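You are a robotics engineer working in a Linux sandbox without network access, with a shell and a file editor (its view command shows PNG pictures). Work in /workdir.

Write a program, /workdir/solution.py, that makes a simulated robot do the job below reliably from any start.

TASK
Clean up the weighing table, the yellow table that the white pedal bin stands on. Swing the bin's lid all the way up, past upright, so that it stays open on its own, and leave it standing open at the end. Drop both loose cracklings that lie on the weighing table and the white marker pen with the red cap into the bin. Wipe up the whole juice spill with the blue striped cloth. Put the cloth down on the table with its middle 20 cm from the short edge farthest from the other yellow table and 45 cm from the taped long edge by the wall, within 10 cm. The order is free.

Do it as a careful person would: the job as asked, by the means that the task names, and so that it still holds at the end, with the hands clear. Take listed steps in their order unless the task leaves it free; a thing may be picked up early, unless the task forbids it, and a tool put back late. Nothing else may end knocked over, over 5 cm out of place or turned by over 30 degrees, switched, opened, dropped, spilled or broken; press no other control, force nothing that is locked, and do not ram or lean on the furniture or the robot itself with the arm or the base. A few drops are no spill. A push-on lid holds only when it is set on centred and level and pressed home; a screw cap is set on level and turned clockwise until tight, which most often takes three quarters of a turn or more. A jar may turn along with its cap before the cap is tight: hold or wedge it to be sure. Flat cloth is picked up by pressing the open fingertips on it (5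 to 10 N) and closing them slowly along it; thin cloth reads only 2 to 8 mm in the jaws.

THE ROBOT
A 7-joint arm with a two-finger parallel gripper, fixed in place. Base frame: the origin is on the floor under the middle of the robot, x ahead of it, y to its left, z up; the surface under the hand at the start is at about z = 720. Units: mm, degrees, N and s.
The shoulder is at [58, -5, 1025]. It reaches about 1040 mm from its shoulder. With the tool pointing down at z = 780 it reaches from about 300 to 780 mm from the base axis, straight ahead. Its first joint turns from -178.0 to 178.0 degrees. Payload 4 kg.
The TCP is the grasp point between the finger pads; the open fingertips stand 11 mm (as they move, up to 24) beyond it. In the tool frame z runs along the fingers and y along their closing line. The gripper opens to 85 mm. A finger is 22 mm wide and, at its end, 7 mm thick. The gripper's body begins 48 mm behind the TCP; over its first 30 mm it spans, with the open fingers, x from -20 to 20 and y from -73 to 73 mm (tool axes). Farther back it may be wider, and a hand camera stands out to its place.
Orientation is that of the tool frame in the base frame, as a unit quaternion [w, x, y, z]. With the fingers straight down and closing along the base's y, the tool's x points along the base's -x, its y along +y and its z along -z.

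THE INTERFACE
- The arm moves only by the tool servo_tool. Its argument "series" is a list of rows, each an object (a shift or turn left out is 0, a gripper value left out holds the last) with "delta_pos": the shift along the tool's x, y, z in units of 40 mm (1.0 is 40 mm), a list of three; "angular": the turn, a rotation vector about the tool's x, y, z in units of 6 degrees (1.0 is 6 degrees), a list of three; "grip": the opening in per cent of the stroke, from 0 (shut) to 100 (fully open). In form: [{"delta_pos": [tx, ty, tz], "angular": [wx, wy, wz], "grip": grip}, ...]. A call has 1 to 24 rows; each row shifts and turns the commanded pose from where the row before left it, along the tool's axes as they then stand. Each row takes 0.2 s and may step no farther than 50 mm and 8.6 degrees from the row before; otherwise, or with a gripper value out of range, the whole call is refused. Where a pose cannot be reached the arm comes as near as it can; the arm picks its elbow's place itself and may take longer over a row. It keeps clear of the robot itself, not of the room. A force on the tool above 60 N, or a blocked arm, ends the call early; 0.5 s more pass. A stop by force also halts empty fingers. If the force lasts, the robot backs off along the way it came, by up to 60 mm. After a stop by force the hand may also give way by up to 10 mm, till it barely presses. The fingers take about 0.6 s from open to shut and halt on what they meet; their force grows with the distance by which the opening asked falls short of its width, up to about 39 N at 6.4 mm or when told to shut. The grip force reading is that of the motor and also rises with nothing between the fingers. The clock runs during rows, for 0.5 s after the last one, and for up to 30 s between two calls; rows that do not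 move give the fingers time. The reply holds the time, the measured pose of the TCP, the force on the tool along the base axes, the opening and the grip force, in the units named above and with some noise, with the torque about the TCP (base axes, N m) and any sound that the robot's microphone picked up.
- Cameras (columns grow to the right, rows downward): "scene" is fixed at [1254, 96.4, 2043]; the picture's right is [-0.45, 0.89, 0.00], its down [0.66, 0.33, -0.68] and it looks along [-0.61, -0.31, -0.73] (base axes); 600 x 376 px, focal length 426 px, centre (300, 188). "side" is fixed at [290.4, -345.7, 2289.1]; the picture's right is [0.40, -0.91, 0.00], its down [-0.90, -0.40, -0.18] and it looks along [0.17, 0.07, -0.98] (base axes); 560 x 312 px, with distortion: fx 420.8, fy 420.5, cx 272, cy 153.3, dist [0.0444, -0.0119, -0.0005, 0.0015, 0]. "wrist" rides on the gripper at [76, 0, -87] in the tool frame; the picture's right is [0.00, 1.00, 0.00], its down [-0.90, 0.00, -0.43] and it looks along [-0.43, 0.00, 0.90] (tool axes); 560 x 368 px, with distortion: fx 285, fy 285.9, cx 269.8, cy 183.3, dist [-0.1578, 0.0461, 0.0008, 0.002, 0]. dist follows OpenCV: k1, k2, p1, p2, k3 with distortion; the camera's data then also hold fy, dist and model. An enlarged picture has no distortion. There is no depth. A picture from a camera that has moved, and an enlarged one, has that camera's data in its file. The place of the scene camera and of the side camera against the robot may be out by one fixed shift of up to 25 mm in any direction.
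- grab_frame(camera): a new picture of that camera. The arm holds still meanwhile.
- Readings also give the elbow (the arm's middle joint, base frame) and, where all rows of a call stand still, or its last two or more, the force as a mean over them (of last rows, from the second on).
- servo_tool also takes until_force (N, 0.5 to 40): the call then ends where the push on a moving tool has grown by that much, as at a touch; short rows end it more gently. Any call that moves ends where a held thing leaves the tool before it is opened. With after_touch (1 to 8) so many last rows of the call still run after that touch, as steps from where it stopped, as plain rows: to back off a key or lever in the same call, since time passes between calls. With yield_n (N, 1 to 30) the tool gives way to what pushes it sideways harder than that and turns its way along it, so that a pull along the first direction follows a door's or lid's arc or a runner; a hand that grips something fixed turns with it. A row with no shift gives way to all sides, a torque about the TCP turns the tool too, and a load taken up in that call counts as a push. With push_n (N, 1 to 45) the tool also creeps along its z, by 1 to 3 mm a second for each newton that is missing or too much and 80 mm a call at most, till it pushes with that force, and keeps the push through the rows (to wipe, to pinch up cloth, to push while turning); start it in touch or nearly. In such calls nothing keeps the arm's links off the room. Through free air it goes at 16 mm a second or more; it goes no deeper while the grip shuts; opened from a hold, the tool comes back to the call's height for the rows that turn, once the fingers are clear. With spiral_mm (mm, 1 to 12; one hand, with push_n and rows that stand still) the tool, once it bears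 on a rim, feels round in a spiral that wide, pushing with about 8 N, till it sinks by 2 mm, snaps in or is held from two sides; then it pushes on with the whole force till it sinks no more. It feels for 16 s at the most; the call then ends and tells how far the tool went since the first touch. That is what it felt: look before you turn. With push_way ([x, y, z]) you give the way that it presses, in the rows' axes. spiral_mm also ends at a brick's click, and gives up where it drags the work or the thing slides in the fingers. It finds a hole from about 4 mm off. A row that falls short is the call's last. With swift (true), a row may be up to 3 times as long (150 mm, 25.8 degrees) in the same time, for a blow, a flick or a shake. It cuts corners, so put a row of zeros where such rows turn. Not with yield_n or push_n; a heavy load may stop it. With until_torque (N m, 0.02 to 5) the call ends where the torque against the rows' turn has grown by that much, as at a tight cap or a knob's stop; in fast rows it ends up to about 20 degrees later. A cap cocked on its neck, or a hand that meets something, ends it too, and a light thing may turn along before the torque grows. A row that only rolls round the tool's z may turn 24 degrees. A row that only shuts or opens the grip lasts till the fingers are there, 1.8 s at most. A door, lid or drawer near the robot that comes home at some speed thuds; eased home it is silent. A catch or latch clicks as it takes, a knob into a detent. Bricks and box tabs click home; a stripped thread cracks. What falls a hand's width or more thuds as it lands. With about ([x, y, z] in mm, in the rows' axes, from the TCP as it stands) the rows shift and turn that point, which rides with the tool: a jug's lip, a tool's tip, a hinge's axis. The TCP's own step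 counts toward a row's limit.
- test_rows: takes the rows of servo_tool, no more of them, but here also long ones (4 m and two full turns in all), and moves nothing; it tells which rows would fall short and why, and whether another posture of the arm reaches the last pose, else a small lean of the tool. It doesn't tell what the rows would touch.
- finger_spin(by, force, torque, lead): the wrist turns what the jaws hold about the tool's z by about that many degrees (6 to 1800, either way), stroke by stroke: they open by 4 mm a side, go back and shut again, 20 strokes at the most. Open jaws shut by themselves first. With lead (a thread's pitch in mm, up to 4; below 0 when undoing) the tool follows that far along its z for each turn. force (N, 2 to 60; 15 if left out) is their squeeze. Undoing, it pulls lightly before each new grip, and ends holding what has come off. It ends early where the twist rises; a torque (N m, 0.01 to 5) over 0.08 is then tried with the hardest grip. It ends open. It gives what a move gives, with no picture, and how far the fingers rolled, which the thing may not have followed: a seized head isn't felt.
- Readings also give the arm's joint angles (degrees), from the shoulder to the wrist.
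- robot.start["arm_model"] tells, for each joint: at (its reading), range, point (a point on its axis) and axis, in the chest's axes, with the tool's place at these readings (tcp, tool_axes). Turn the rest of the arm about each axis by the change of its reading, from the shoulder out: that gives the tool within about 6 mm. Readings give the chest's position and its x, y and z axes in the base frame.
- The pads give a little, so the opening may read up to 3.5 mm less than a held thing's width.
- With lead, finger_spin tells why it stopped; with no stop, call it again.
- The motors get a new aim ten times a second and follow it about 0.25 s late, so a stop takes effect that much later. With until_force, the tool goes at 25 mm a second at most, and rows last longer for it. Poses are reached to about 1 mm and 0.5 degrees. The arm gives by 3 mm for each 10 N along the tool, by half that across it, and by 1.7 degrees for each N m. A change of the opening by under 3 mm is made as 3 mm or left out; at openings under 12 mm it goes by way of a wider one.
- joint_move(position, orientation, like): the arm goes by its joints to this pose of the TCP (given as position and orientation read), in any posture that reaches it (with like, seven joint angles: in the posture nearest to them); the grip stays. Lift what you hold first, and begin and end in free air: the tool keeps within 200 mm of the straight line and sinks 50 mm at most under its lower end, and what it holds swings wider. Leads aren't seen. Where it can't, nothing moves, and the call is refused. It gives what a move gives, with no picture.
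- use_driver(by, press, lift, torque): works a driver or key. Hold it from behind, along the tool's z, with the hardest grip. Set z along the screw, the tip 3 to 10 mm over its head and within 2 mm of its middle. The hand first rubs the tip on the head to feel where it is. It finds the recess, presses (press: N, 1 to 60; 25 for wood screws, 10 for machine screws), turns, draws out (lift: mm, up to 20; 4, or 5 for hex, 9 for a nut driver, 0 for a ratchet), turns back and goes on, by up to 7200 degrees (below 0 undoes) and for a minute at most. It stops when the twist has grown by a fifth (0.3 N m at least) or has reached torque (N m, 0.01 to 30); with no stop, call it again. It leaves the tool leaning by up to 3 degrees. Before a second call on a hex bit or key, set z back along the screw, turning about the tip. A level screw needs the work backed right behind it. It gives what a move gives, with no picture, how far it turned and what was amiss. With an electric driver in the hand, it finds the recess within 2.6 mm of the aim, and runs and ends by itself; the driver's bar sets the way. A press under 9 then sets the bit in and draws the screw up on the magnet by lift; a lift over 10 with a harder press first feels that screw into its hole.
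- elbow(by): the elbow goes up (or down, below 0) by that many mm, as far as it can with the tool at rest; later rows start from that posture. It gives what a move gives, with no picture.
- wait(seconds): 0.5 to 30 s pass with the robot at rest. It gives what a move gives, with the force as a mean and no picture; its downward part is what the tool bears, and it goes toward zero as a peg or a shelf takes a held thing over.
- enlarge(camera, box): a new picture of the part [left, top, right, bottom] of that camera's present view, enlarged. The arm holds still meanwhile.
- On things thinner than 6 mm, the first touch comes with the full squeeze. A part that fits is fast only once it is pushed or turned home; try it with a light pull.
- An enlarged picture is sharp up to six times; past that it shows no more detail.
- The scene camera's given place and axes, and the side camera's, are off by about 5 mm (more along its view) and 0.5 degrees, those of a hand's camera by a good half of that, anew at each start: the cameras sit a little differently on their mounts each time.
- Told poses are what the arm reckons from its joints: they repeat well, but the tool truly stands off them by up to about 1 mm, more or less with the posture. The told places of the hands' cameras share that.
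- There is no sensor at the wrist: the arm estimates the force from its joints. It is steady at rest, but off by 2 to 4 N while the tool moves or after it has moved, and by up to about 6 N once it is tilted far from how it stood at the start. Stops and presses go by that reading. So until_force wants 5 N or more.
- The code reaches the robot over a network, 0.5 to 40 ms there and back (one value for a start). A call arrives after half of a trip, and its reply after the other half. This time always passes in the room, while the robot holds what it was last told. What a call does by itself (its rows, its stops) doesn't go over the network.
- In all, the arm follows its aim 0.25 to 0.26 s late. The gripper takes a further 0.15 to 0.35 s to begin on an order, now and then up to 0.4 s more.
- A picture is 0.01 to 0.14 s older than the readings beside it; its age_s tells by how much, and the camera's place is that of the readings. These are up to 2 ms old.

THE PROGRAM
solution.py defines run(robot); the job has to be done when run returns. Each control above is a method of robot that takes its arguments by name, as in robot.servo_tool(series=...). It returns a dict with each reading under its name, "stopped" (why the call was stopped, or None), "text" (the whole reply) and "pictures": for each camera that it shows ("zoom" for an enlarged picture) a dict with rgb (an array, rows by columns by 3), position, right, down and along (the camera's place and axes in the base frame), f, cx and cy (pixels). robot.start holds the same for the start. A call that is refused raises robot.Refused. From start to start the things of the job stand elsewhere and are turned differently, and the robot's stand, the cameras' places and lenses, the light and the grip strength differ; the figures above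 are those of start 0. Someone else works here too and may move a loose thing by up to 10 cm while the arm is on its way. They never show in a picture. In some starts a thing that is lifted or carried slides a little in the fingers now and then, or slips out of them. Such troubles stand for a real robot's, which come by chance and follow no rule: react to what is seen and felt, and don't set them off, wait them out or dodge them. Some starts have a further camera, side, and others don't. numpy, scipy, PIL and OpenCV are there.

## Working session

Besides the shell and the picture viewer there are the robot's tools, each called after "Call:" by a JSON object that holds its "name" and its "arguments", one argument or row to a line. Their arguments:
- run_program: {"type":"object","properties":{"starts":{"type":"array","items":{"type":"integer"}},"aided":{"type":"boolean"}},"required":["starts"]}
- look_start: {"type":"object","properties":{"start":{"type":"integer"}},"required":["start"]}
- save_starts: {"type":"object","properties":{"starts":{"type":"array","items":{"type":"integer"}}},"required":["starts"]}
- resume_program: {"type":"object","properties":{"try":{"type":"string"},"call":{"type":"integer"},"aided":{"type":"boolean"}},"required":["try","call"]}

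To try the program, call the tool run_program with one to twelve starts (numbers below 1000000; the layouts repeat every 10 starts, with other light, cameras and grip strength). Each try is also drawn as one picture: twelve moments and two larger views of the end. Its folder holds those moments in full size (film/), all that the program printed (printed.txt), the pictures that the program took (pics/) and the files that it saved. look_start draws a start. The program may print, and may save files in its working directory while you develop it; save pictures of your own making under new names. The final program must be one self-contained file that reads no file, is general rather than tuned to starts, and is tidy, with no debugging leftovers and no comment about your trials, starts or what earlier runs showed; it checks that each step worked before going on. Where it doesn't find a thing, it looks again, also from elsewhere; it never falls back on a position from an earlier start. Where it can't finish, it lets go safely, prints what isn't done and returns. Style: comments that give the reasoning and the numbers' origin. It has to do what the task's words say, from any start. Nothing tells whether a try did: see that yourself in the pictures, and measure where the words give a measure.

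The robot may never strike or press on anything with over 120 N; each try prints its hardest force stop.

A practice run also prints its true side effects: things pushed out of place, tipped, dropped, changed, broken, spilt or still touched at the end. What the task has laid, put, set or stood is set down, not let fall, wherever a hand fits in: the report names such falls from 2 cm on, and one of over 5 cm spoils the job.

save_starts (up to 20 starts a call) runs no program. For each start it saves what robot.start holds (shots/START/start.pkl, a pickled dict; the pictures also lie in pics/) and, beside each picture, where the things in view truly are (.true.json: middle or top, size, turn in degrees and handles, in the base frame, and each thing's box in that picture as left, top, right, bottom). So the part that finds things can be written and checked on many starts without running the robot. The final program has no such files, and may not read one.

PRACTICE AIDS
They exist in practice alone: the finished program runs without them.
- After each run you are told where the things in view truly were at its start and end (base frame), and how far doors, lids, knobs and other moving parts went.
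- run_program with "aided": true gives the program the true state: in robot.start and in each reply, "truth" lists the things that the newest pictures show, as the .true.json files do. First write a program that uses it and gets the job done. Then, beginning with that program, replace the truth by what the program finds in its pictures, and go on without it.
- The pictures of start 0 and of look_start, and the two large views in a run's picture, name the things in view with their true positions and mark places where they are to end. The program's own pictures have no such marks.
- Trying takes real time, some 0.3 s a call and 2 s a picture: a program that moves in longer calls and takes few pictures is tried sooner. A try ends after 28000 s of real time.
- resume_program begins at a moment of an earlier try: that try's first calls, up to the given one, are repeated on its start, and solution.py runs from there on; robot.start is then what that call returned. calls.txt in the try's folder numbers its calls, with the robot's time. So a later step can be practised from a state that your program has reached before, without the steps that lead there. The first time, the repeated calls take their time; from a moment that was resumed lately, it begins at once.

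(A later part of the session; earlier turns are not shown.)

```bash
cd /workdir && sed -n 520,960p solution.py
```

```text
def find_cloth(view, grid, table):
    """The cloth's cells, or None. The blue crates stand off the table."""
    cloth = cloth_mask(view.from_above(grid), grid) & (table.inset(grid.points) > 0)
    return next(iter(grid.blobs(cloth, 70.0 ** 2)), None)


def find_puddle(views, grid, table):
    """The cells of the largest orange-brown patch that is wider than a crackling
    and lies on the cover, or None."""
    tops = [view.from_above(grid) for view in views]
    juice = share([top.warm & ~top.yellow & ~top.red & (top.redness > 0.12) for top in tops], tops) > 0.5
    juice = ndimage.binary_fill_holes(grid.closed(juice & (table.inset(grid.points) > TABLE_BORDER), 7.0))
    cover = share([top.yellow | top.blue for top in tops], tops) > 0.5
    for patch in grid.blobs(grid.opened(juice, CRACKLING.width + 8.0), 30.0 ** 2):
        if cover[np.abs(grid.distance_to(patch) - 14.0) < 6.0].mean() > 0.6:
            return patch
    return None


def find_wet(view, grid):
    """The cells with juice on them, down to drops 4 mm across.

    Drops are bluer and less green than the cover round them, or else mirror a
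    lamp in pure white. Shadows and stains are not bluer, and the cover's pale
    specks and sheen are not less green.
    """
    top = view.from_above(grid)
    clean = top.yellow.astype(np.float32)

    def around(image):
        sigma = 15.0 / grid.cell
        return cv2.GaussianBlur(image * clean, (0, 0), sigma) / (cv2.GaussianBlur(clean, (0, 0), sigma) + 1e-6)

    wet = (top.blueness > around(top.blueness) + 0.1) & ((top.g < 0.95 * around(top.g)) | top.grey)
    cloth = ndimage.binary_propagation(cloth_mask(top, grid), mask=grid.opened(top.shown & ~top.yellow, 4.0))
    return grid.opened(grid.closed(wet, 3.0), 4.0) & (grid.distance_to(cloth) > 10.0)


def find_clutter(views, grid, table):
    """The cells of things that the cloth must not touch: whatever lies on the
    cover and is neither juice nor the cloth itself."""
    tops = [view.from_above(grid) for view in views]
    other = [top.shown & ~top.yellow & ~(top.warm & (top.redness > 0.12))
             & (grid.distance_to(cloth_mask(top, grid)) > 20.0) for top in tops]
    clutter = grid.opened((share(other, tops) > 0.5) & (table.inset(grid.points) > TABLE_BORDER), 12.0)
    return sum(grid.blobs(clutter, 35.0 ** 2), np.zeros_like(clutter))


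def count_in_bin(kind, view, middle):
    """How many things of this kind show on the bin's floor, 25 mm up. In its
    shade they are no brighter than the floor, but that is grey."""
    grid = Grid(middle, BIN_RADIUS, 1.0)
    top = view.from_above(grid, TABLE_Z + 25.0 + kind.height / 2)
    r, g, b = (cv2.GaussianBlur(channel, (0, 0), 1.5) for channel in (top.r, top.g, top.b))
    coloured = (level_distance(grid.points, middle) < BIN_RADIUS) & (r - b > np.maximum(0.35 * r, 8.0))
    red = coloured & (r - g > 0.7 * (r - b))
    if kind is MARKER:
        return min(1, len(grid.blobs(grid.opened(red, 7.0), 150.0)))
    # A patch beyond the floor's edge is a reflection in the wall, and two
    # cracklings that touch make one patch of twice the size.
    return min(kind.count, sum(1 + (grid.area(patch) > 1.2 * kind.width ** 2)
                               for patch in grid.blobs(grid.opened(coloured & ~red, 11.0), 200.0)
                               if level_distance(grid.points[patch].mean(axis=0), middle) < BIN_RADIUS - 12.0))


# ---------------------------------------------------------------- the arm

LEANS = sorted(range(-30, 61, 2), key=abs)


def hand_outline(opening):
    """The hand's outermost points in the tool frame. The fingertips may come
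    6 mm closer to things than the rest, so they count that much smaller."""
    pad, tip = opening / 2 + 7.0, tip_reach(opening)
    fingers_and_wrist = [(side * x, y, z) for side in (-1, 1)
                         for x, y, z in [(5, pad - 6, tip), (11, pad + 8, tip - 40), (20, 73, -48), (45, 45, -310)]]
    body_and_camera = [(0, 0, tip), (0, 73, -110), (-60, 30, -110), (100, 25, -87), (95, 45, -160)]
    return np.array([[x, side * y, z] for side in (-1, 1) for x, y, z in fingers_and_wrist + body_and_camera])


class Arm:
    """Moves in base-frame poses, each a pair of TCP position and tool axes."""

    def __init__(self, robot):
        self.robot = robot
        self._note(robot.start)
        model = robot.start["arm_model"]
        joints = np.array(model["point"], float)
        chest_axes = np.array(robot.start["chest axes"], float)
        self.shoulder = at_height(joints[0], joints[1][2]) @ chest_axes + robot.start["chest position"]
        self.upper_arm = np.linalg.norm(joints[3] - joints[1])
        self.forearm = np.linalg.norm(joints[5] - joints[3])
        self.hand = np.linalg.norm(model["tcp"] - joints[5])
        self.camera_error = np.zeros(3)  # in the tool frame
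        self.asked = self.opening
        self.colour_gains = self._white_balance(View(robot.start["pictures"]["wrist"]))

    def _white_balance(self, view):
        """The gains that take out the hand camera's colour cast, which can make
        white look tan. The links of the open fingers are a neutral black."""
        y, z = np.meshgrid(np.r_[-46:-35, 36:47], np.arange(-52.0, -44.0))
        seen = view.colours(np.dstack([np.full(y.shape, 20.0), y, z]) @ self.axes.T + self.position)
        black = seen.high <= 1.5 * np.median(seen.high)
        means = np.array([channel[black].mean() + 1.0 for channel in (seen.r, seen.g, seen.b)])
        return np.clip(means[1] / means, 0.8, 1.25)

    def _note(self, reply):
        w, x, y, z = reply["orientation"]
        self.reply = reply
        self.position = np.array(reply["position"], float)
        self.axes = Rotation.from_quat([x, y, z, w]).as_matrix()
        self.opening = float(reply["gripper_width"])

    @property
    def tips(self):
        return self.position + self.axes[:, 2] * tip_reach(self.opening)

    def bearing(self, point):
        return heading_of(point - self.shoulder)

    def radius(self, point):
        return level_distance(point, self.shoulder)

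    def polar(self, bearing, radius, z):
        return at_height(self.shoulder + level(bearing) * radius, z)

    def reaches(self, position, axes):
        """The elbow's range allows 243 to 735 mm from shoulder to wrist; 30 mm are kept in hand."""
        return 273.0 < np.linalg.norm(position - axes[:, 2] * self.hand - self.shoulder) < 705.0

    def least_lean(self, place, gap):
        """The least lean with which the fingertips reach this height over `place`."""
        for lean in LEANS:
            axes = tool_axes(self.bearing(place), lean)
            if self.reaches(tcp_over(place, axes, 0.0, gap), axes):
                return lean
        raise OutOfReach("the place is out of reach")

    def pose_over(self, place, gap, roll=0.0):
        axes = tool_axes(self.bearing(place), self.least_lean(place, gap), roll)
        return tcp_over(place, axes, 0.0, gap), axes

    def _upright_posture(self, position, axes):
        """The joint angles for a pose with the whole arm in one upright plane, the elbow up."""
        wrist = position - axes[:, 2] * self.hand - self.shoulder
        a, b, c = self.upper_arm, self.forearm, np.linalg.norm(wrist)
        wrist_slope, spread, bend, tool_slope = np.degrees(np.arccos(np.clip(
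            [wrist[2] / c, (a * a + c * c - b * b) / (2 * a * c), (c * c - a * a - b * b) / (2 * a * b), axes[2, 2]],
            -1.0, 1.0)))
        slope, heading = wrist_slope - spread, heading_of(wrist)
        return np.array([heading, slope, 0.0, bend, 0.0, tool_slope - slope - bend, -roll_of(axes, heading)])

    def square_up(self, position, axes):
        """Go by the joints to a pose in free air, in the upright posture."""
        orientation = np.roll(Rotation.from_matrix(axes).as_quat(), 1)
        self._note(self.robot.joint_move(position=position.tolist(), orientation=orientation.tolist(),
                                         like=self._upright_posture(position, axes).tolist()))
        if self.reply["stopped"]:
            raise Failure(self.reply["stopped"])

    def raise_elbow(self):
        """Turns of the tool swing the elbow aside little by little; bring it back up."""
        slope = np.radians(self._upright_posture(self.position, self.axes)[1])
        sag = self.shoulder[2] + self.upper_arm * np.cos(slope) - self.reply["elbow"][2]
        if sag > 20.0:
            self._note(self.robot.elbow(by=float(sag)))

    def _rows(self, poses, step):
        rows, position, axes = [], self.position, self.axes
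        for goal, goal_axes in poses:
            rotation = Rotation.from_matrix(axes.T @ goal_axes).as_rotvec(degrees=True)
            count = int(max(np.linalg.norm(goal - position) / step, np.linalg.norm(rotation) / 8.0)) + 1
            for _ in range(count):
                rows.append({"delta_pos": (axes.T @ (goal - position) / count / 40.0).tolist(),
                             "angular": (rotation / count / 6.0).tolist()})
                axes = axes @ Rotation.from_rotvec(rotation / count, degrees=True).as_matrix()
            position = goal
        return rows

    def move(self, poses, step=40.0, opening=None, **options):
        """Go straight from pose to pose, at most `step` a row. With until_force,
        tell whether it touched; any other stop is a failure."""
        rows = self._rows(poses, step)
        if opening is not None:
            rows[0]["grip"], self.asked = 100.0 * opening / STROKE, opening
        for first in range(0, len(rows), 24):
            self._note(self.robot.servo_tool(series=rows[first:first + 24], **options))
            if self.reply["stopped"]:
                if "until_force" in options:
                    return True
                raise Failure(self.reply["stopped"])
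        if np.linalg.norm(self.position - poses[-1][0]) > 25.0:
            raise Failure("the arm fell short of its aim")
        return False

    def shift(self, offset, **options):
        return self.move([(self.position + offset, self.axes)], **options)

    def touch_down(self, depth):
        """Sink until the hand touches. 7 N is clear of the force reading's drift."""
        if not self.shift(-UP * depth, step=3.5, until_force=7.0):
            raise Failure("the table was not felt where it should be")

    def grip(self, opening, step=8.0, **options):
        """Move the fingers there by `step` a row, and give them time to arrive."""
        count = int(abs(opening - self.opening) / step) + 1
        rows = [{"grip": float(np.clip(100.0 * value / STROKE, 0.0, 100.0))}
                for value in np.linspace(self.opening, opening, count + 1)[1:]]
        self.asked = opening
        self._note(self.robot.servo_tool(series=rows + [{}] * 2, **options))

    def squeeze(self):
        """Close until the fingers bear on something; tell whether they do.

        The full grip can crush a crackling. Each step, a little over the least
        that the gripper makes, adds some 12 N. The motor's force can be high for
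        a moment as the fingers land, so they must also stand short of their aim.
        """
        while self.opening > THINNEST and self.asked > 0.0 and (
                self.reply["grasp_force"] < 8.0 or self.opening - self.asked < 2.5):
            before = self.opening
            self.grip(max(self.asked - 3.3, 0.0))
            if self.opening > before + 0.5:  # they are on their way round by a wider opening
                self.wait(1.5)
        return self.opening > THINNEST

    def wait(self, seconds):
        self._note(self.robot.wait(seconds=seconds))

    def _hand_view(self, picture):
        view = View(picture, self.opening)
        view.position -= self.axes @ self.camera_error
        view.rgb = np.minimum(np.rint(view.rgb * self.colour_gains), 255).astype(np.uint8)
        return view

    def look(self):
        return self._hand_view(self.robot.grab_frame(camera="wrist")["pictures"]["wrist"])

    def look_enlarged(self, points):
        """An enlarged picture of the part of the hand camera's view that holds the points."""
        view = self.look()
        pixels, shown = view.project(points)
        if shown.mean() < 0.5:
            raise Failure("the place to inspect is out of the hand camera's view")
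        box = np.r_[np.floor(pixels[shown].min(axis=0)), np.ceil(pixels[shown].max(axis=0))]
        return self._hand_view(self.robot.enlarge(camera="wrist", box=box.astype(int).tolist())["pictures"]["zoom"])

    def arc(self, start, end):
        """Poses from start to end that swing round the base instead of cutting past
        it, and that roll the hand through the middle of the last joint's range."""
        def parts(position, axes):
            bearing = self.bearing(position)
            roll = roll_of(axes, bearing)
            tilt = Rotation.from_matrix(turn("z", -bearing) @ axes @ tool_axes(0.0, 0.0, roll).T)
            return np.r_[bearing, self.radius(position), position[2], roll, tilt.as_rotvec()]

        def pose(bearing, radius, z, roll, *tilt):
            return (self.polar(bearing, radius, z),
                    turn("z", bearing) @ Rotation.from_rotvec(tilt).as_matrix() @ tool_axes(0.0, 0.0, roll))

        first, last = parts(*start), parts(*end)
        last[0] = first[0] + wrapped(last[0] - first[0])
        count = int(max(np.linalg.norm(end[0] - start[0]) / 75.0, abs(last[3] - first[3]) / 45.0)) + 2
        return [pose(*values) for values in np.linspace(first, last, count)[1:]]


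# ---------------------------------------------------------------- the job

OVER_BIN = RIM_Z - TABLE_Z + 85.0  # a gap that clears the rim even if the pen swings down by half its length
REACH = 900.0  # from the shoulder; beyond it the hand would lean too far to grasp things off the table


class Job:
    """The steps, and what has been found and done so far."""

    def __init__(self, robot):
        self.robot = robot
        self.arm = Arm(robot)
        self.survey_views = []
        self.table = self.bin = self.goal = self.puddle = None
        self.lid_open = False
        self.hints = {CRACKLING: [], MARKER: []}  # places that are worth a close look
        self.binned = {CRACKLING: 0, MARKER: 0}
        self.misses = []  # the place and the closing line of each grasp that failed
        self.vain_searches = 0
        self.cloth_place = None
        self.cloth_hang = None  # how far it hangs below the fingers while it is held
        self.cloth_set_down = False
        self.wet = np.empty((0, 3))  # all the points where juice has been seen
        self.wipe_way = self.clutter = None
        self.clean_passes = 0

    def attempt(self, what, step, tries):
        """Do a step, and again from a free hand if it fails. Tell whether it was done."""
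        for _ in range(tries):
            try:
                step()
                return True
            except (Failure, self.robot.Refused) as reason:
                print(f"{what}: {reason}")
                self.let_go()
        return False

    def let_go(self):
        """Set down whatever is in the hand and get clear of the table."""
        arm = self.arm
        try:
            if self.table is not None and arm.opening > 1.5 and arm.reply["grasp_force"] > 5.0:
                place = at_height(arm.tips, TABLE_Z)
                if self.table.inset(place) < 10.0 or self.bin.clearance(place) < 120.0:
                    place = self.lift_place()
                self.travel(arm.pose_over(place, max(arm.tips[2] - TABLE_Z, 40.0)))
                self.travel(arm.pose_over(place, 40.0), step=20.0)
                arm.shift(-UP * 38.0, step=4.0, until_force=7.0)
                arm.grip(60.0)
            if arm.tips[2] < TABLE_Z + 100.0:
                arm.shift(UP * 100.0, step=20.0)
        except (Failure, self.robot.Refused) as reason:
            print(f"getting clear: {reason}")
        self.cloth_hang = None

    # -- moving and looking

    def room(self, poses, opening=STROKE):
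        """The hand's least distance from the bin in these poses."""
        outline = hand_outline(opening)
        return self.bin.clearance(np.array([position + outline @ axes.T for position, axes in poses])).min()

    def travel(self, goal, **options):
        """Go to a pose: directly, else by a curve away from the bin, else over the
        bin, else between it and the base."""
        arm = self.arm
        if arm.reply["grasp_force"] < 5.0:
            arm.raise_elbow()
        start = (arm.position, arm.axes)
        direct = arm.arc(start, goal)
        position, axes = direct[(len(direct) - 1) // 2]
        aside = position + level(heading_of(position - self.bin.middle)) * 70.0
        curve, over, inside = [(aside, axes)] if arm.reaches(aside, axes) else [], [], []
        for position, axes in (start, goal):
            bearing, height = arm.bearing(position), max(position[2], TABLE_Z + OVER_BIN + 25.0)
            over.append((arm.polar(bearing, min(arm.radius(position), 500.0), height), axes))
            inside.append((arm.polar(bearing, 330.0, max(position[2], TABLE_Z + 100.0)), tool_axes(bearing, 0.0)))
        routes = []
        for by_way_of in ([], curve, over, inside):
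            stops = [start, *by_way_of, goal]
            routes.append([pose for leg in zip(stops, stops[1:]) for pose in arm.arc(*leg)])
        enough = min(self.room([start, goal]) - 3.0, 35.0)
        route = max(routes, key=lambda route: min(self.room(route), max(enough, 20.0)))
        if self.room(route) < min(self.room([start]), 0.0):
            raise OutOfReach("the bin is in the way")
        arm.move(route, **options)

    def look_at(self, place):
        """A wide picture round a place on the table, from above the bin's height."""
        arm = self.arm
        radius = np.clip(arm.radius(place) - 60.0, 340.0, 500.0)
        # The camera is then 550 mm up and 45 mm farther out, and looks back by 25
        # degrees; the place is to show 12 degrees off its axis, away from the fingers.
        lean = max(13.0 + np.degrees(np.arctan2(arm.radius(place) - radius - 45.0, 550.0)), 0.0)
        self.travel((arm.polar(arm.bearing(place), radius, TABLE_Z + 450.0), tool_axes(arm.bearing(place), lean)),
                    opening=STROKE)
        return arm.look()

    def places_to_search(self):
        """Places that cover the part of the table in reach, the nearest to the hand first."""
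        table = self.table
        places = [table.point(along, across)
                  for along in np.linspace(table.ends[0] + 130.0, table.ends[1] - 130.0, 5)
                  for across in np.linspace(table.sides[0] + 110.0, table.sides[1] - 130.0, 3)]
        return sorted((place for place in places if self.arm.radius(place) < REACH and self.bin.clearance(place) > 0),
                      key=lambda place: level_distance(place, self.arm.position))

    def unwind(self):
        """Leaning far out can turn the wrist over, which leaves its joints little
        range. Turning it back swings the hand, so that is done far from the bin."""
        if abs(self.arm.reply["joint angles"][4]) > 110.0:
            self.look_at(max(self.places_to_search(), key=self.bin.clearance))
            self.arm.square_up(self.arm.position, self.arm.axes)

    # -- the survey

    def survey(self):
        """Find the table and the bin, and note where the loose things seem to be."""
        arm = self.arm
        fixed = [View(self.robot.grab_frame(camera=name)["pictures"][name])
                 for name in ("scene", "side") if name in self.robot.start["pictures"]]
        grid = Grid(arm.shoulder, 950.0, 10.0)
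        cover = yellow_cover(fixed + [arm.look()] + self.survey_views, grid)
        bearings = [60.0, 0.0, -60.0]
        if cover is not None:
            bearings = np.percentile([arm.bearing(point) for point in grid.points[cover]], [90, 55, 20])
        for bearing in sorted(bearings, key=lambda value: abs(value - arm.bearing(arm.position))):
            # Both poses are 200 mm above the bin: one sees the near side of the table, one the far side.
            for radius, z, lean in ((400.0, RIM_Z + 225.0, 15.0), (450.0, RIM_Z + 265.0, 40.0)):
                arm.square_up(arm.polar(bearing, radius, z), tool_axes(bearing, lean))
                self.survey_views.append(arm.look())
        views = self.survey_views
        self.table = Table(views + fixed)
        middle = spot_bin(views + fixed, self.table)
        if middle is None:
            raise Failure("the bin was not found")
        self.bin = Bin(middle, -level(arm.bearing(middle)))

        grid = Grid(self.table.point(self.table.ends.mean(), self.table.sides.mean()), 750.0, 2.0)
        for kind, hints in self.hints.items():
            sightings = [sighting for view in views for sighting in find_things(kind, view, grid, self.table)]
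            for sighting in sorted(sightings, key=lambda sighting: -sighting.score):
                if all(level_distance(sighting.place, hint) > kind.width for hint in hints):
                    hints.append(sighting.place)
        cloths = [cloth for view in views if (cloth := find_cloth(view, grid, self.table)) is not None]
        if cloths:
            self.cloth_place = grid.points[max(cloths, key=np.sum)].mean(axis=0)
        puddle = find_puddle(views, grid, self.table)
        if puddle is not None:
            self.wet = grid.points[puddle]
            self.puddle = self.wet.mean(axis=0)

    def find_goal(self):
        """Work out the cloth's goal, looking past the table's ends for the other table if need be."""
        arm, table = self.arm, self.table
        ends = sorted((table.point(end, table.sides.mean()) for end in table.ends), key=arm.radius)
        self.goal = table.cloth_goal(self.survey_views)
        while self.goal is None:
            if not ends:
                raise Failure("the other yellow table was not seen")
            bearing = arm.bearing(ends.pop())
            arm.square_up(arm.polar(bearing, 480.0, RIM_Z + 265.0), tool_axes(bearing, 52.0))
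            self.goal = table.cloth_goal([arm.look()])

    def calibrate(self):
        """Measure how far the hand camera is off its stated place.

        The error turns with the hand, so between two looks half a turn apart the
        puddle, which nobody can move, seems to shift by twice the error.
        """
        if self.puddle is None:
            self.locate_puddle()
        grid = Grid(self.puddle, 120.0, 0.75)
        places = []
```

```bash
cd /workdir && sed -n 960,1452p solution.py
```

```text
        places = []
        for roll in (90.0, -90.0):
            self.travel(self.arm.pose_over(self.puddle, 130.0, roll), opening=STROKE)
            puddle = find_puddle([self.arm.look()], grid, self.table)
            if puddle is None:
                raise Failure("the puddle did not show from close by")
            places.append(grid.points[puddle].mean(axis=0))
        error = (places[1] - places[0]) / 2
        if np.linalg.norm(error) > 12.0:
            raise Failure("the two looks at the puddle disagree")
        self.arm.camera_error += self.arm.axes.T @ error

    # -- the lid

    def measure_bin(self):
        """Find the lid's middle and its tab from above."""
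        arm, middle = self.arm, self.bin.middle
        views = []
        # The lid's outline is true only from straight above; the second look is
        # from nearer the robot, which shifts the background behind the tab.
        for back, lean in ((105.0, 33.0), (190.0, 40.0)):
            bearing = arm.bearing(middle)
            self.travel((arm.polar(bearing, arm.radius(middle) - back, HINGE_Z + 205.0), tool_axes(bearing, lean)),
                        opening=STROKE)
            views.append(arm.look())
        middle = fit_lid(views[0], middle)
        front = None if middle is None else find_tab(views, middle)
        if front is None:
            self.survey_views = []
            self.survey()
            raise Failure("the lid or its tab did not show from above")
        self.bin = Bin(middle, front)

    def lid_pose(self, angle, radius, below):
        """The shut fingertips' upper corner `radius` from the hinge and `below` the lid's underside.

        The fingers point 42 degrees forward at first, as more would fold the arm
        up, and rise with the lid so that the wrist stays in reach.
        """
        to_tab, outward = self.bin.lid_axes(angle)
        corner = self.bin.hinge + to_tab * radius - outward * below
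        bearing = self.arm.bearing(corner)
        heading = bearing + np.clip(wrapped(heading_of(-self.bin.front) - bearing), -15.0, 15.0)
        axes = tool_axes(heading, 42.0 + 0.28 * max(angle, 0.0))
        return corner - axes @ [11.0, 0.0, tip_reach(0.0)], axes

    def open_lid(self):
        """Hook the shut fingertips under the tab and take it round the hinge."""
        arm = self.arm
        self.measure_bin()
        edge = 2 * BIN_RADIUS
        position, axes = self.lid_pose(0.0, edge + 70.0, 28.0)
        arm.square_up(position + UP * 150.0, axes)
        arm.move([(position, axes)], step=25.0, opening=0.0)
        if not self.bin.tab_in_place(arm.look()):
            arm.shift(UP * 150.0)
            raise Failure("the tab is no longer where it was seen")
        # The corner stays 8 mm off the bin's wall until it is above the rim, then
        # goes in under the lid. The lid is top-heavy from about 85 degrees and
        # settles by itself; pushing it against its stop would rock the bin.
        touched = arm.move([self.lid_pose(0.0, edge + 8.0, 28.0)], step=5.0, until_force=7.0)
        if touched:
            arm.move([(position, axes), (position + UP * 150.0, axes)])
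            raise Failure("the fingers met something in front of the tab")
        angles = np.r_[np.arange(0.0, 84.0, 3.5), np.linspace(84.0, LID_STOP - 1.5, 7)]
        arm.move([self.lid_pose(angle, np.interp(angle, [4.0, 25.0], [edge + 8.0, edge - 5.0]), 0.0)
                  for angle in angles], step=17.0)
        arm.wait(1.0)
        self.check_lid()

    def check_lid(self):
        """Stand back and see that the lid stays open without the hand."""
        arm, middle = self.arm, self.bin.middle
        pose = (arm.polar(arm.bearing(middle), arm.radius(middle) - 170.0, RIM_Z + 220.0),
                tool_axes(arm.bearing(middle), 52.0))
        if self.room([(arm.position, arm.axes)]) < 35.0:
            arm.move([pose], step=25.0)
        else:
            self.travel(pose)
        arm.wait(1.0)
        self.lid_open = self.bin.stands_open(arm.look())
        if not self.lid_open:
            raise Failure("the lid does not stand open")

    # -- the cracklings and the marker

    def hand_choices(self, place, gaps, heading, opening=STROKE):
        """Tool axes with which the hand can come straight down on a place, clear of
        the bin, its camera towards the heading.

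        Where it has to lean, it may do so about its closing line, which keeps the
        fingertips level, or straight from the base, or towards the bin.
        """
        bearing = self.arm.bearing(place)
        if abs(wrapped(heading - bearing)) > 135.0:  # the last joint's range, with a margin
            return
        for towards in (heading, bearing, heading_of(self.bin.middle - place)):
            for lean in LEANS:
                axes = tool_axes(towards, lean, towards - heading)
                poses = [(tcp_over(place, axes, 0.0, gap), axes) for gap in gaps]
                if all(self.arm.reaches(*pose) for pose in poses) and self.room(poses, opening) > 10.0:
                    yield axes
                    break

    def upright_hand(self, place, gaps):
        """The most upright of the choices, rolled no more than it has to be."""
        choices = [axes for roll in (0.0, 45.0, -45.0, 90.0, -90.0)
                   for axes in self.hand_choices(place, gaps, self.arm.bearing(place) + roll)]
        if not choices:
            raise OutOfReach("the hand cannot get at the place")
        return min(choices, key=lambda axes: round(axes[2, 2], 2))

    def look_closely(self, kind, place):
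        """The thing of this kind nearest to a place, as far off as someone may have
        moved it: the picture, the thing's long axis and the points that it covers."""
        if self.arm.radius(place) > REACH:
            return None
        try:
            axes = self.upright_hand(place, [150.0])
        except OutOfReach:
            return None
        self.travel((tcp_over(place, axes, 0.0, 150.0), axes), opening=STROKE)
        view = self.arm.look()
        sightings = find_things(kind, view, Grid(place, 210.0, 1.0), self.table)
        # Against juice or film a crackling can make a clearer spot from afar than from here.
        if kind is CRACKLING and all(level_distance(sighting.place, place) > kind.width for sighting in sightings):
            sightings.append(Sighting(place, None, 0.0))
        for sighting in sorted(sightings, key=lambda sighting: level_distance(sighting.place, place)):
            if sum(level_distance(missed, sighting.place) < 30.0 for missed, _ in self.misses) >= 4:
                continue  # it must not use up the tries of the other things
            outline = marker_outline(sighting) if kind is MARKER else crackling_outline(view, sighting.place)
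            if outline is not None:
                return view, sighting.axis, outline
        return None

    def search(self, kind):
        """Look closely where such a thing was last seen, or else all over the table."""
        hints, places = self.hints[kind], self.places_to_search()
        while hints or places:
            if hints:
                place = hints.pop(0)
                found = self.look_closely(kind, place)
                if found and level_distance(found[2].mean(axis=0), place) > 40.0:  # too oblique to measure
                    found = self.look_closely(kind, found[2].mean(axis=0))
                if found:
                    return found
            else:
                place = places.pop(0)
                seen = find_things(kind, self.look_at(place), Grid(place, 330.0, 1.5), self.table)
                hints.extend(sighting.place for sighting in seen[:3])
        return None

    def plan_grasp(self, kind, view, axis, outline):
        """The tool axes and the place for the fingers that leave them the most room
        from the table's rim and from other things, and give the surest hold."""
        middle = outline.mean(axis=0)
        grid = Grid(middle, 90.0, 1.0)
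        top = view.from_above(grid)
        if kind is MARKER:
            headings, slides = heading_of(axis) + np.array([0.0, 180.0]), np.arange(-48.0, 49.0, 12.0)
        else:
            headings, slides = heading_of(self.table.across) + np.arange(0.0, 360.0, 6.0), np.arange(-6.0, 7.0, 3.0)
        own = grid.distance_to(grid.mask_of(outline)) < 6.0
        # The wooden border is flat and harmless, but on the robot's side it has a raised rim.
        flat_border = ((self.table.inset(grid.points) < TABLE_BORDER) & ~top.red & (top.r < 0.8 * top.light)
                       & (grid.points @ self.table.across > self.table.sides[0] + TABLE_BORDER))
        by_bin = self.bin.clearance(grid.points) < 15.0  # kept clear of by its measured shape
        taken = grid.opened(top.shown & ~top.yellow & ~own & ~flat_border & ~by_bin, 5.0)
        free = grid.distance_to(taken) - 2.0 * np.minimum(grid.distance_to(~taken), 8.0)
        pads = np.array([[x, side * (kind.opening / 2 + y), 0.0]
                         for x in (-11.0, 0.0, 11.0) for y in (-2.0, 8.0) for side in (-1, 1)])

        def merit(choice):
            axes, offset = choice
            room = np.minimum(grid.sample(free, middle + offset + pads @ axes.T), 7.0)
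            # A leaning pad that ends high above the table misses the thing's widest
            # part, and a crackling gripped from corner to corner rolls out.
            pad_height = 11.0 * abs(axes[2, 0]) - offset @ axes[:, 0] * axes[2, 0] + kind.opening * abs(axes[2, 1])
            width = np.mean([np.ptp(outline @ level(heading_of(axes[:, 1]) + skew)) for skew in (-10.0, 0.0, 10.0)])
            facing_out = axes[:, 0] @ level(self.arm.bearing(middle))
            failed_before = sum((closing @ axes[:, 1]) ** 4 for missed, closing in self.misses
                                if level_distance(missed, middle + offset) < 10.0)
            # A grip far from the thing's middle is a last resort.
            off_middle = 0.2 * np.linalg.norm(offset) + 3.0 * max(np.linalg.norm(offset) - slides.max() / 2, 0.0)
            return (room.min() + room.mean() - 6.0 * pad_height - 1.5 * width + 0.5 * facing_out
                    - 8.0 * failed_before - off_middle)

        choices = [(axes, offset) for heading in headings for offset in np.outer(slides, level(heading))
                   for axes in self.hand_choices(middle + offset, [0.0, 60.0], heading, kind.opening)]
        if not choices:
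            self.misses.append((middle, np.zeros(3)))
            raise OutOfReach("the hand cannot get at it")
        axes, offset = max(choices, key=merit)
        return axes, middle + offset

    def pick(self, kind, view, axis, outline):
        arm = self.arm
        axes, place = self.plan_grasp(kind, view, axis, outline)
        self.hints[kind].insert(0, place)
        self.travel((tcp_over(place, axes, 0.0, 70.0), axes))
        arm.move([(tcp_over(place, axes, kind.opening, kind.height + 8.0), axes)], step=15.0, opening=kind.opening)
        # A last look, in case someone has moved it meanwhile.
        grid = Grid(place, 80.0, 1.0)
        top = arm.look().from_above(grid, TABLE_Z + kind.height / 2)
        own = grid.mask_of(outline) & top.shown
        if (own & top.yellow).sum() > 0.6 * own.sum():
            raise Failure("it is no longer where it was seen")
        self.misses.append((place, axes[:, 1]))  # until the thing is up
        arm.touch_down(kind.height + 18.0)
        # The cloth and the pouches are 3 mm thick; more means that a finger sits on something.
        surface = arm.position[2] - tcp_over(place, axes, arm.opening, 0.0)[2]
        if surface > 6.0:
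            raise Failure("a finger came down on top of something")
        # The tips reach farther as they close. They are to end right on the bare
        # table, but clear of a cloth or pouch, which they might nip.
        around = ((level_distance(grid.points, place) < kind.opening / 2 + 7.0) & top.shown & ~own
                  & (self.bin.clearance(grid.points) > 15.0))
        bare = (around & top.warm).sum() > 0.6 * around.sum()
        arm.move([(tcp_over(place, axes, kind.width - 3.0, 0.0 if bare else surface + 0.3), axes)])
        arm.grip(kind.width + 4.0)
        if not arm.squeeze():
            arm.grip(kind.opening)
            raise Failure("the fingers did not close on it")
        if self.bin.clearance(place) < 45.0:
            # Leaning pads get a poor hold. Drawn out along the table first, it can
            # be taken with an upright hand if it drops.
            arm.shift(level(heading_of(place - self.bin.middle)) * 45.0, step=7.0)
        arm.shift(UP * 45.0, step=12.0)
        self.require_hold()
        self.misses.pop()

    def require_hold(self):
        """A thing that has shifted in the fingers is gripped afresh."""
        if not self.arm.squeeze():
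            raise Failure("it slipped out of the fingers")

    def lift_place(self):
        """Where to rise beside the bin: far from the edges, so that a thing that
        slips from up there stays on the table."""
        ring = [self.bin.middle + level(angle) * (BIN_RADIUS + 140.0) for angle in range(0, 360, 10)]
        limit = max(580.0, min(self.arm.radius(place) for place in ring))
        return max((place for place in ring if self.arm.radius(place) <= limit), key=self.table.inset)

    def carry_to_bin(self):
        """Carry low over the table, rise only beside the bin, and go over its mouth."""
        arm, beside = self.arm, self.lift_place()
        for place, gap in ((beside, 50.0), (beside, OVER_BIN), (self.bin.middle, OVER_BIN)):
            self.travel(arm.pose_over(place, gap), step=28.0)
            self.require_hold()

    def one_more_in_bin(self, kind):
        self.travel(self.arm.pose_over(self.bin.middle, OVER_BIN), opening=STROKE)
        return count_in_bin(kind, self.arm.look(), self.bin.middle) > self.binned[kind]

    def drop_in(self, kind):
        arm = self.arm
        if not self.bin.mouth_is_dark(arm.look()):
            raise Failure("the bin's open mouth is not under the hand")
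        above = (arm.position, arm.axes)
        arm.shift(UP * (RIM_Z - 10.0 - arm.tips[2]), step=25.0)
        arm.grip(65.0, step=20.0)
        heard = "thud" in arm.reply["text"]
        arm.move([above], opening=STROKE)
        if not heard and not self.one_more_in_bin(kind):
            raise Failure("it was neither heard to land nor seen in the bin")

    def bin_one(self, kind):
        """Get one more thing of this kind into the bin."""
        hints = self.hints[kind]
        if hints and self.bin.clearance(hints[0]) < 30.0 and self.one_more_in_bin(kind):
            hints.pop(0)  # it slipped out of the fingers over the mouth
        elif found := self.search(kind):
            self.pick(kind, *found)
            try:
                self.carry_to_bin()
                self.drop_in(kind)
            finally:
                hints[0] = at_height(self.arm.tips, TABLE_Z)
            hints.pop(0)
        elif not self.one_more_in_bin(kind):
            self.vain_searches += 1
            raise Failure("it was found neither on the table nor in the bin")
        self.binned[kind] += 1

    def bin_all(self):
        """A thing that fails waits its turn again: another may have been in the fingers' way."""
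        waiting = [kind for kind, count in self.binned.items() for _ in range(kind.count - count)]
        self.misses, self.vain_searches = [], 0
        for _ in range(16):
            if not (waiting and self.lid_open):
                return
            kind = waiting.pop(0)
            if not self.attempt(kind.name, lambda: self.bin_one(kind), 1) and self.vain_searches < 3:
                waiting.append(kind)
            self.attempt("posture", self.unwind, 1)

    # -- the cloth and the juice

    def locate_puddle(self):
        """Look for the puddle; return the picture that shows it."""
        for place in ([] if self.puddle is None else [self.puddle]) + self.places_to_search():
            view, grid = self.look_at(place), Grid(place, 400.0, 2.0)
            puddle = find_puddle([view], grid, self.table)
            if puddle is not None:
                self.puddle = grid.points[puddle].mean(axis=0)
                # What was seen of it before counts too, as the cloth may have been moved over a part.
                self.wet = np.vstack([self.wet[level_distance(self.wet, self.puddle) < 100.0], grid.points[puddle]])
                return view
        raise Failure("the juice was not found")

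    def locate_cloth(self):
        """Look for the cloth until it lies in the middle of the view; return a grid and its cells."""
        places = ([] if self.cloth_place is None else [self.cloth_place]) + self.places_to_search()
        for _ in range(len(places) + 2):
            if not places:
                break
            place = places.pop(0)
            grid = Grid(place, 400.0, 2.0)
            cloth = find_cloth(self.look_at(place), grid, self.table)
            if cloth is not None:
                self.cloth_place = grid.points[cloth].mean(axis=0)
                if level_distance(self.cloth_place, place) < 60.0:
                    return grid, cloth
                places.insert(0, self.cloth_place)
        raise Failure("the cloth was not found")

    def pinch_cloth(self, grid, cloth):
        """Pinch the cloth by its middle, from where it hangs shortest; return that spot."""
        arm = self.arm
        # Beyond 650 mm the hand could not press straight down.
        merit = grid.distance_to(~cloth) - 0.2 * level_distance(grid.points, self.cloth_place)
        merit = np.minimum(merit, np.maximum(merit - 2.0 * (arm.radius(grid.points) - 650.0), 50.0))
        spot = grid.points[cloth][np.argmax(merit[cloth])]
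        axes = self.upright_hand(spot, [0.0, 100.0])
        self.travel((tcp_over(spot, axes, STROKE, 100.0), axes))
        top = arm.look().from_above(grid)
        now, before = cloth_mask(top, grid) & (self.table.inset(grid.points) > 0), cloth & top.shown
        if (now & before).sum() < 0.65 * (now | before).sum():
            raise Failure("the cloth is no longer where it was seen")
        arm.move([(tcp_over(spot, axes, STROKE, 25.0), axes)], step=20.0)
        arm.touch_down(35.0)
        self.cloth_set_down = False
        arm.grip(0.0, step=5.0, push_n=7.0)
        self.require_cloth()
        return spot

    def take_cloth(self):
        arm = self.arm
        grid, cloth = self.locate_cloth()
        spot = self.pinch_cloth(grid, cloth)
        # Lying open, it will hang as far as its farthest corner; of a heap that is not known.
        lies_open = grid.area(cloth) > 0.75 * CLOTH_SIDE ** 2
        hang = level_distance(grid.points[cloth], spot).max() if lies_open else CLOTH_SIDE
        arm.move([arm.pose_over(spot, hang)], step=18.0)
        self.require_cloth()
        self.cloth_hang = hang

    def require_cloth(self):
        self.cloth_place = at_height(self.arm.tips, TABLE_Z)
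        if self.arm.opening < 1.5:
            raise Failure("the cloth is not in the fingers")

    def plan_wipe(self):
        """Choose the way in which to work across the puddle.

        The cloth would catch a pouch and carry it off. Trailed behind the fingers
        it reaches 200 mm back and 100 mm to either side, but only 25 mm ahead.
        """
        view = self.locate_puddle()
        grid = Grid(self.puddle, 400.0, 2.0)
        clutter = find_clutter([view], grid, self.table)
        clutter |= find_clutter(self.survey_views, grid, self.table) & ~view.from_above(grid).shown
        self.clutter = grid.points[clutter]
        cost = 30.0 * np.exp(-grid.distance_to(clutter) / 12.0) + (self.table.inset(grid.points) < 0)

        def swept_cost(way):
            side = np.cross(UP, way)
            ahead, beside = grid.points @ way, grid.points @ side
            return cost[(ahead > (self.wet @ way).min() - 200.0) & (ahead < (self.wet @ way).max() + 35.0)
                        & (beside > (self.wet @ side).min() - 100.0) & (beside < (self.wet @ side).max() + 100.0)].sum()

        self.wipe_way = min((level(heading) for heading in range(0, 360, 5)), key=swept_cost)

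    def wipe_once(self):
        """Lay the cloth down trailing, press it to and fro across the wet place
        while advancing, then slide it back and lift it."""
        arm, way = self.arm, self.wipe_way
        side = np.cross(UP, way)
        ahead, beside = (self.wet - self.puddle) @ way, (self.wet - self.puddle) @ side
        # The cloth begins behind the leading finger, so the strokes go on 12 mm
        # past the juice, but end 40 mm short of anything that lies there.
        in_lane = np.abs((self.clutter - self.puddle) @ side) < np.abs(beside).max() + 100.0
        obstacles = (self.clutter[in_lane] - self.puddle) @ way
        last = np.clip(obstacles[obstacles > 0].min(initial=np.inf) - 40.0, ahead.max() - 5.0, ahead.max() + 12.0)
        # The fingertips press a strip 22 mm wide, so strokes 16 mm apart overlap.
        lines = np.linspace(ahead.min(), last, int((last - ahead.min()) / 16.0) + 2)
        corners = [self.puddle + way * line + side * end for i, line in enumerate(lines)
                   for end in (beside.min(), beside.max())[::(-1) ** i]]
        behind = self.puddle + way * (ahead.min() - 145.0)
        lean = max((arm.least_lean(corner, 0.0) for corner in corners), key=abs)
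        roll = (arm.bearing(self.puddle) - heading_of(side) + 90.0) % 180.0 - 90.0  # the jaws close along the way
        axes = tool_axes(arm.bearing(self.puddle), lean, roll)

        def pose(place, gap):
            return tcp_over(place, axes, 0.0, gap), axes

        if self.room([pose(place, 0.0) for place in [behind, *corners]], 0.0) < 10.0:
            raise OutOfReach("the bin is in the way")
        self.travel(pose(behind, self.cloth_hang), step=22.0)
        arm.move([pose(behind, 150.0), pose(self.puddle + way * ahead.min(), 18.0)], step=20.0)
        arm.touch_down(28.0)
        gap = arm.position[2] - pose(self.puddle, 0.0)[0][2]
        arm.move([pose(corner, gap) for corner in corners], step=17.0, push_n=7.0)
        # Its stiff folds swing forward as it rises, so it stays down until it is well away.
        arm.move([pose(corners[-1] - way * 10.0, gap + 6.0), pose(behind, gap + 8.0), pose(behind, self.cloth_hang)],
                 step=20.0)
        self.require_cloth()

    def juice_left(self):
        """The points of juice that show round the wiped place, with the cloth held aside."""
        grid = Grid(self.puddle, level_distance(self.wet, self.puddle).max() + 45.0, 0.7)
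        region = ((grid.distance_to(grid.mask_of(self.wet)) < 45.0)
                  & (grid.distance_to(grid.mask_of(self.clutter)) > 25.0)
                  & (self.table.inset(grid.points) > TABLE_BORDER))
        return grid.points[find_wet(self.arm.look_enlarged(grid.points[region]), grid) & region]

    def wipe(self):
        """Wipe until no juice shows, and once more for the film that is too thin to see."""
        if self.wipe_way is None:
            self.plan_wipe()
        self.take_cloth()
        for _ in range(7):
            self.wipe_once()
            left = self.juice_left()
            self.wet = np.vstack([self.wet, left])
            self.clean_passes = 0 if len(left) else self.clean_passes + 1
            if self.clean_passes == 2:
                return
        raise Failure("juice still shows on the table")

    def set_cloth_down(self, place):
        arm = self.arm
        arm.move([arm.pose_over(place, 30.0)], step=15.0)
        arm.shift(-UP * 22.0, step=4.0, until_force=7.0)
        self.require_cloth()
        arm.grip(70.0, step=12.0)
        self.cloth_hang, self.cloth_set_down = None, True
        arm.shift(UP * 150.0, step=15.0)

    def put_cloth_down(self):
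        """Lower the hanging cloth straight onto the goal, so that it heaps up round
        the fingers. If it sinks to one side, take hold of the heap and move it over."""
        arm = self.arm
        if self.goal is None:
            raise Failure("its place is unknown")
        if self.cloth_hang is None and not self.cloth_set_down:
            self.take_cloth()
        if self.cloth_hang is not None:
            self.travel(arm.pose_over(self.goal, self.cloth_hang), step=22.0)
            self.set_cloth_down(self.goal)
        for _ in range(4):
            grid, cloth = self.locate_cloth()
            miss = self.goal - self.cloth_place
            if np.linalg.norm(miss) < GOAL_TOLERANCE:
                return
            spot = self.pinch_cloth(grid, cloth)
            arm.move([arm.pose_over(spot, 40.0)], step=15.0)
            self.set_cloth_down(spot + miss + unit(miss) * 20.0)  # its folds draw out before it follows
        raise Failure("the cloth does not come to lie in its place")

    def do(self):
        """Do what can be done, and return what is left undone."""
        if not self.attempt("survey", self.survey, 2):
            return ["the whole job, as the table or the bin was not found"]
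        self.attempt("cloth's goal", self.find_goal, 1)
        self.attempt("hand camera", self.calibrate, 2)
        self.attempt("lid", self.open_lid, 3)
        self.bin_all()
        undone = [] if self.attempt("wiping", self.wipe, 6) else ["the juice is not wiped up"]
        placed = self.attempt("cloth", self.put_cloth_down, 4)
        self.bin_all()  # what is still missing may have lain under the cloth or in the juice
        undone += [f"{kind.count - count} {kind.name} not in the bin"
                   for kind, count in self.binned.items() if count < kind.count]
        if not self.attempt("lid", self.check_lid, 1):
            undone.append("the lid does not stand open")
        if not (placed and self.attempt("cloth", self.put_cloth_down, 2)):
            undone.append("the cloth is not in its place")
        return undone


def run(robot):
    undone = Job(robot).do()
    print("Not done: " + "; ".join(undone) if undone else "Done.")
```

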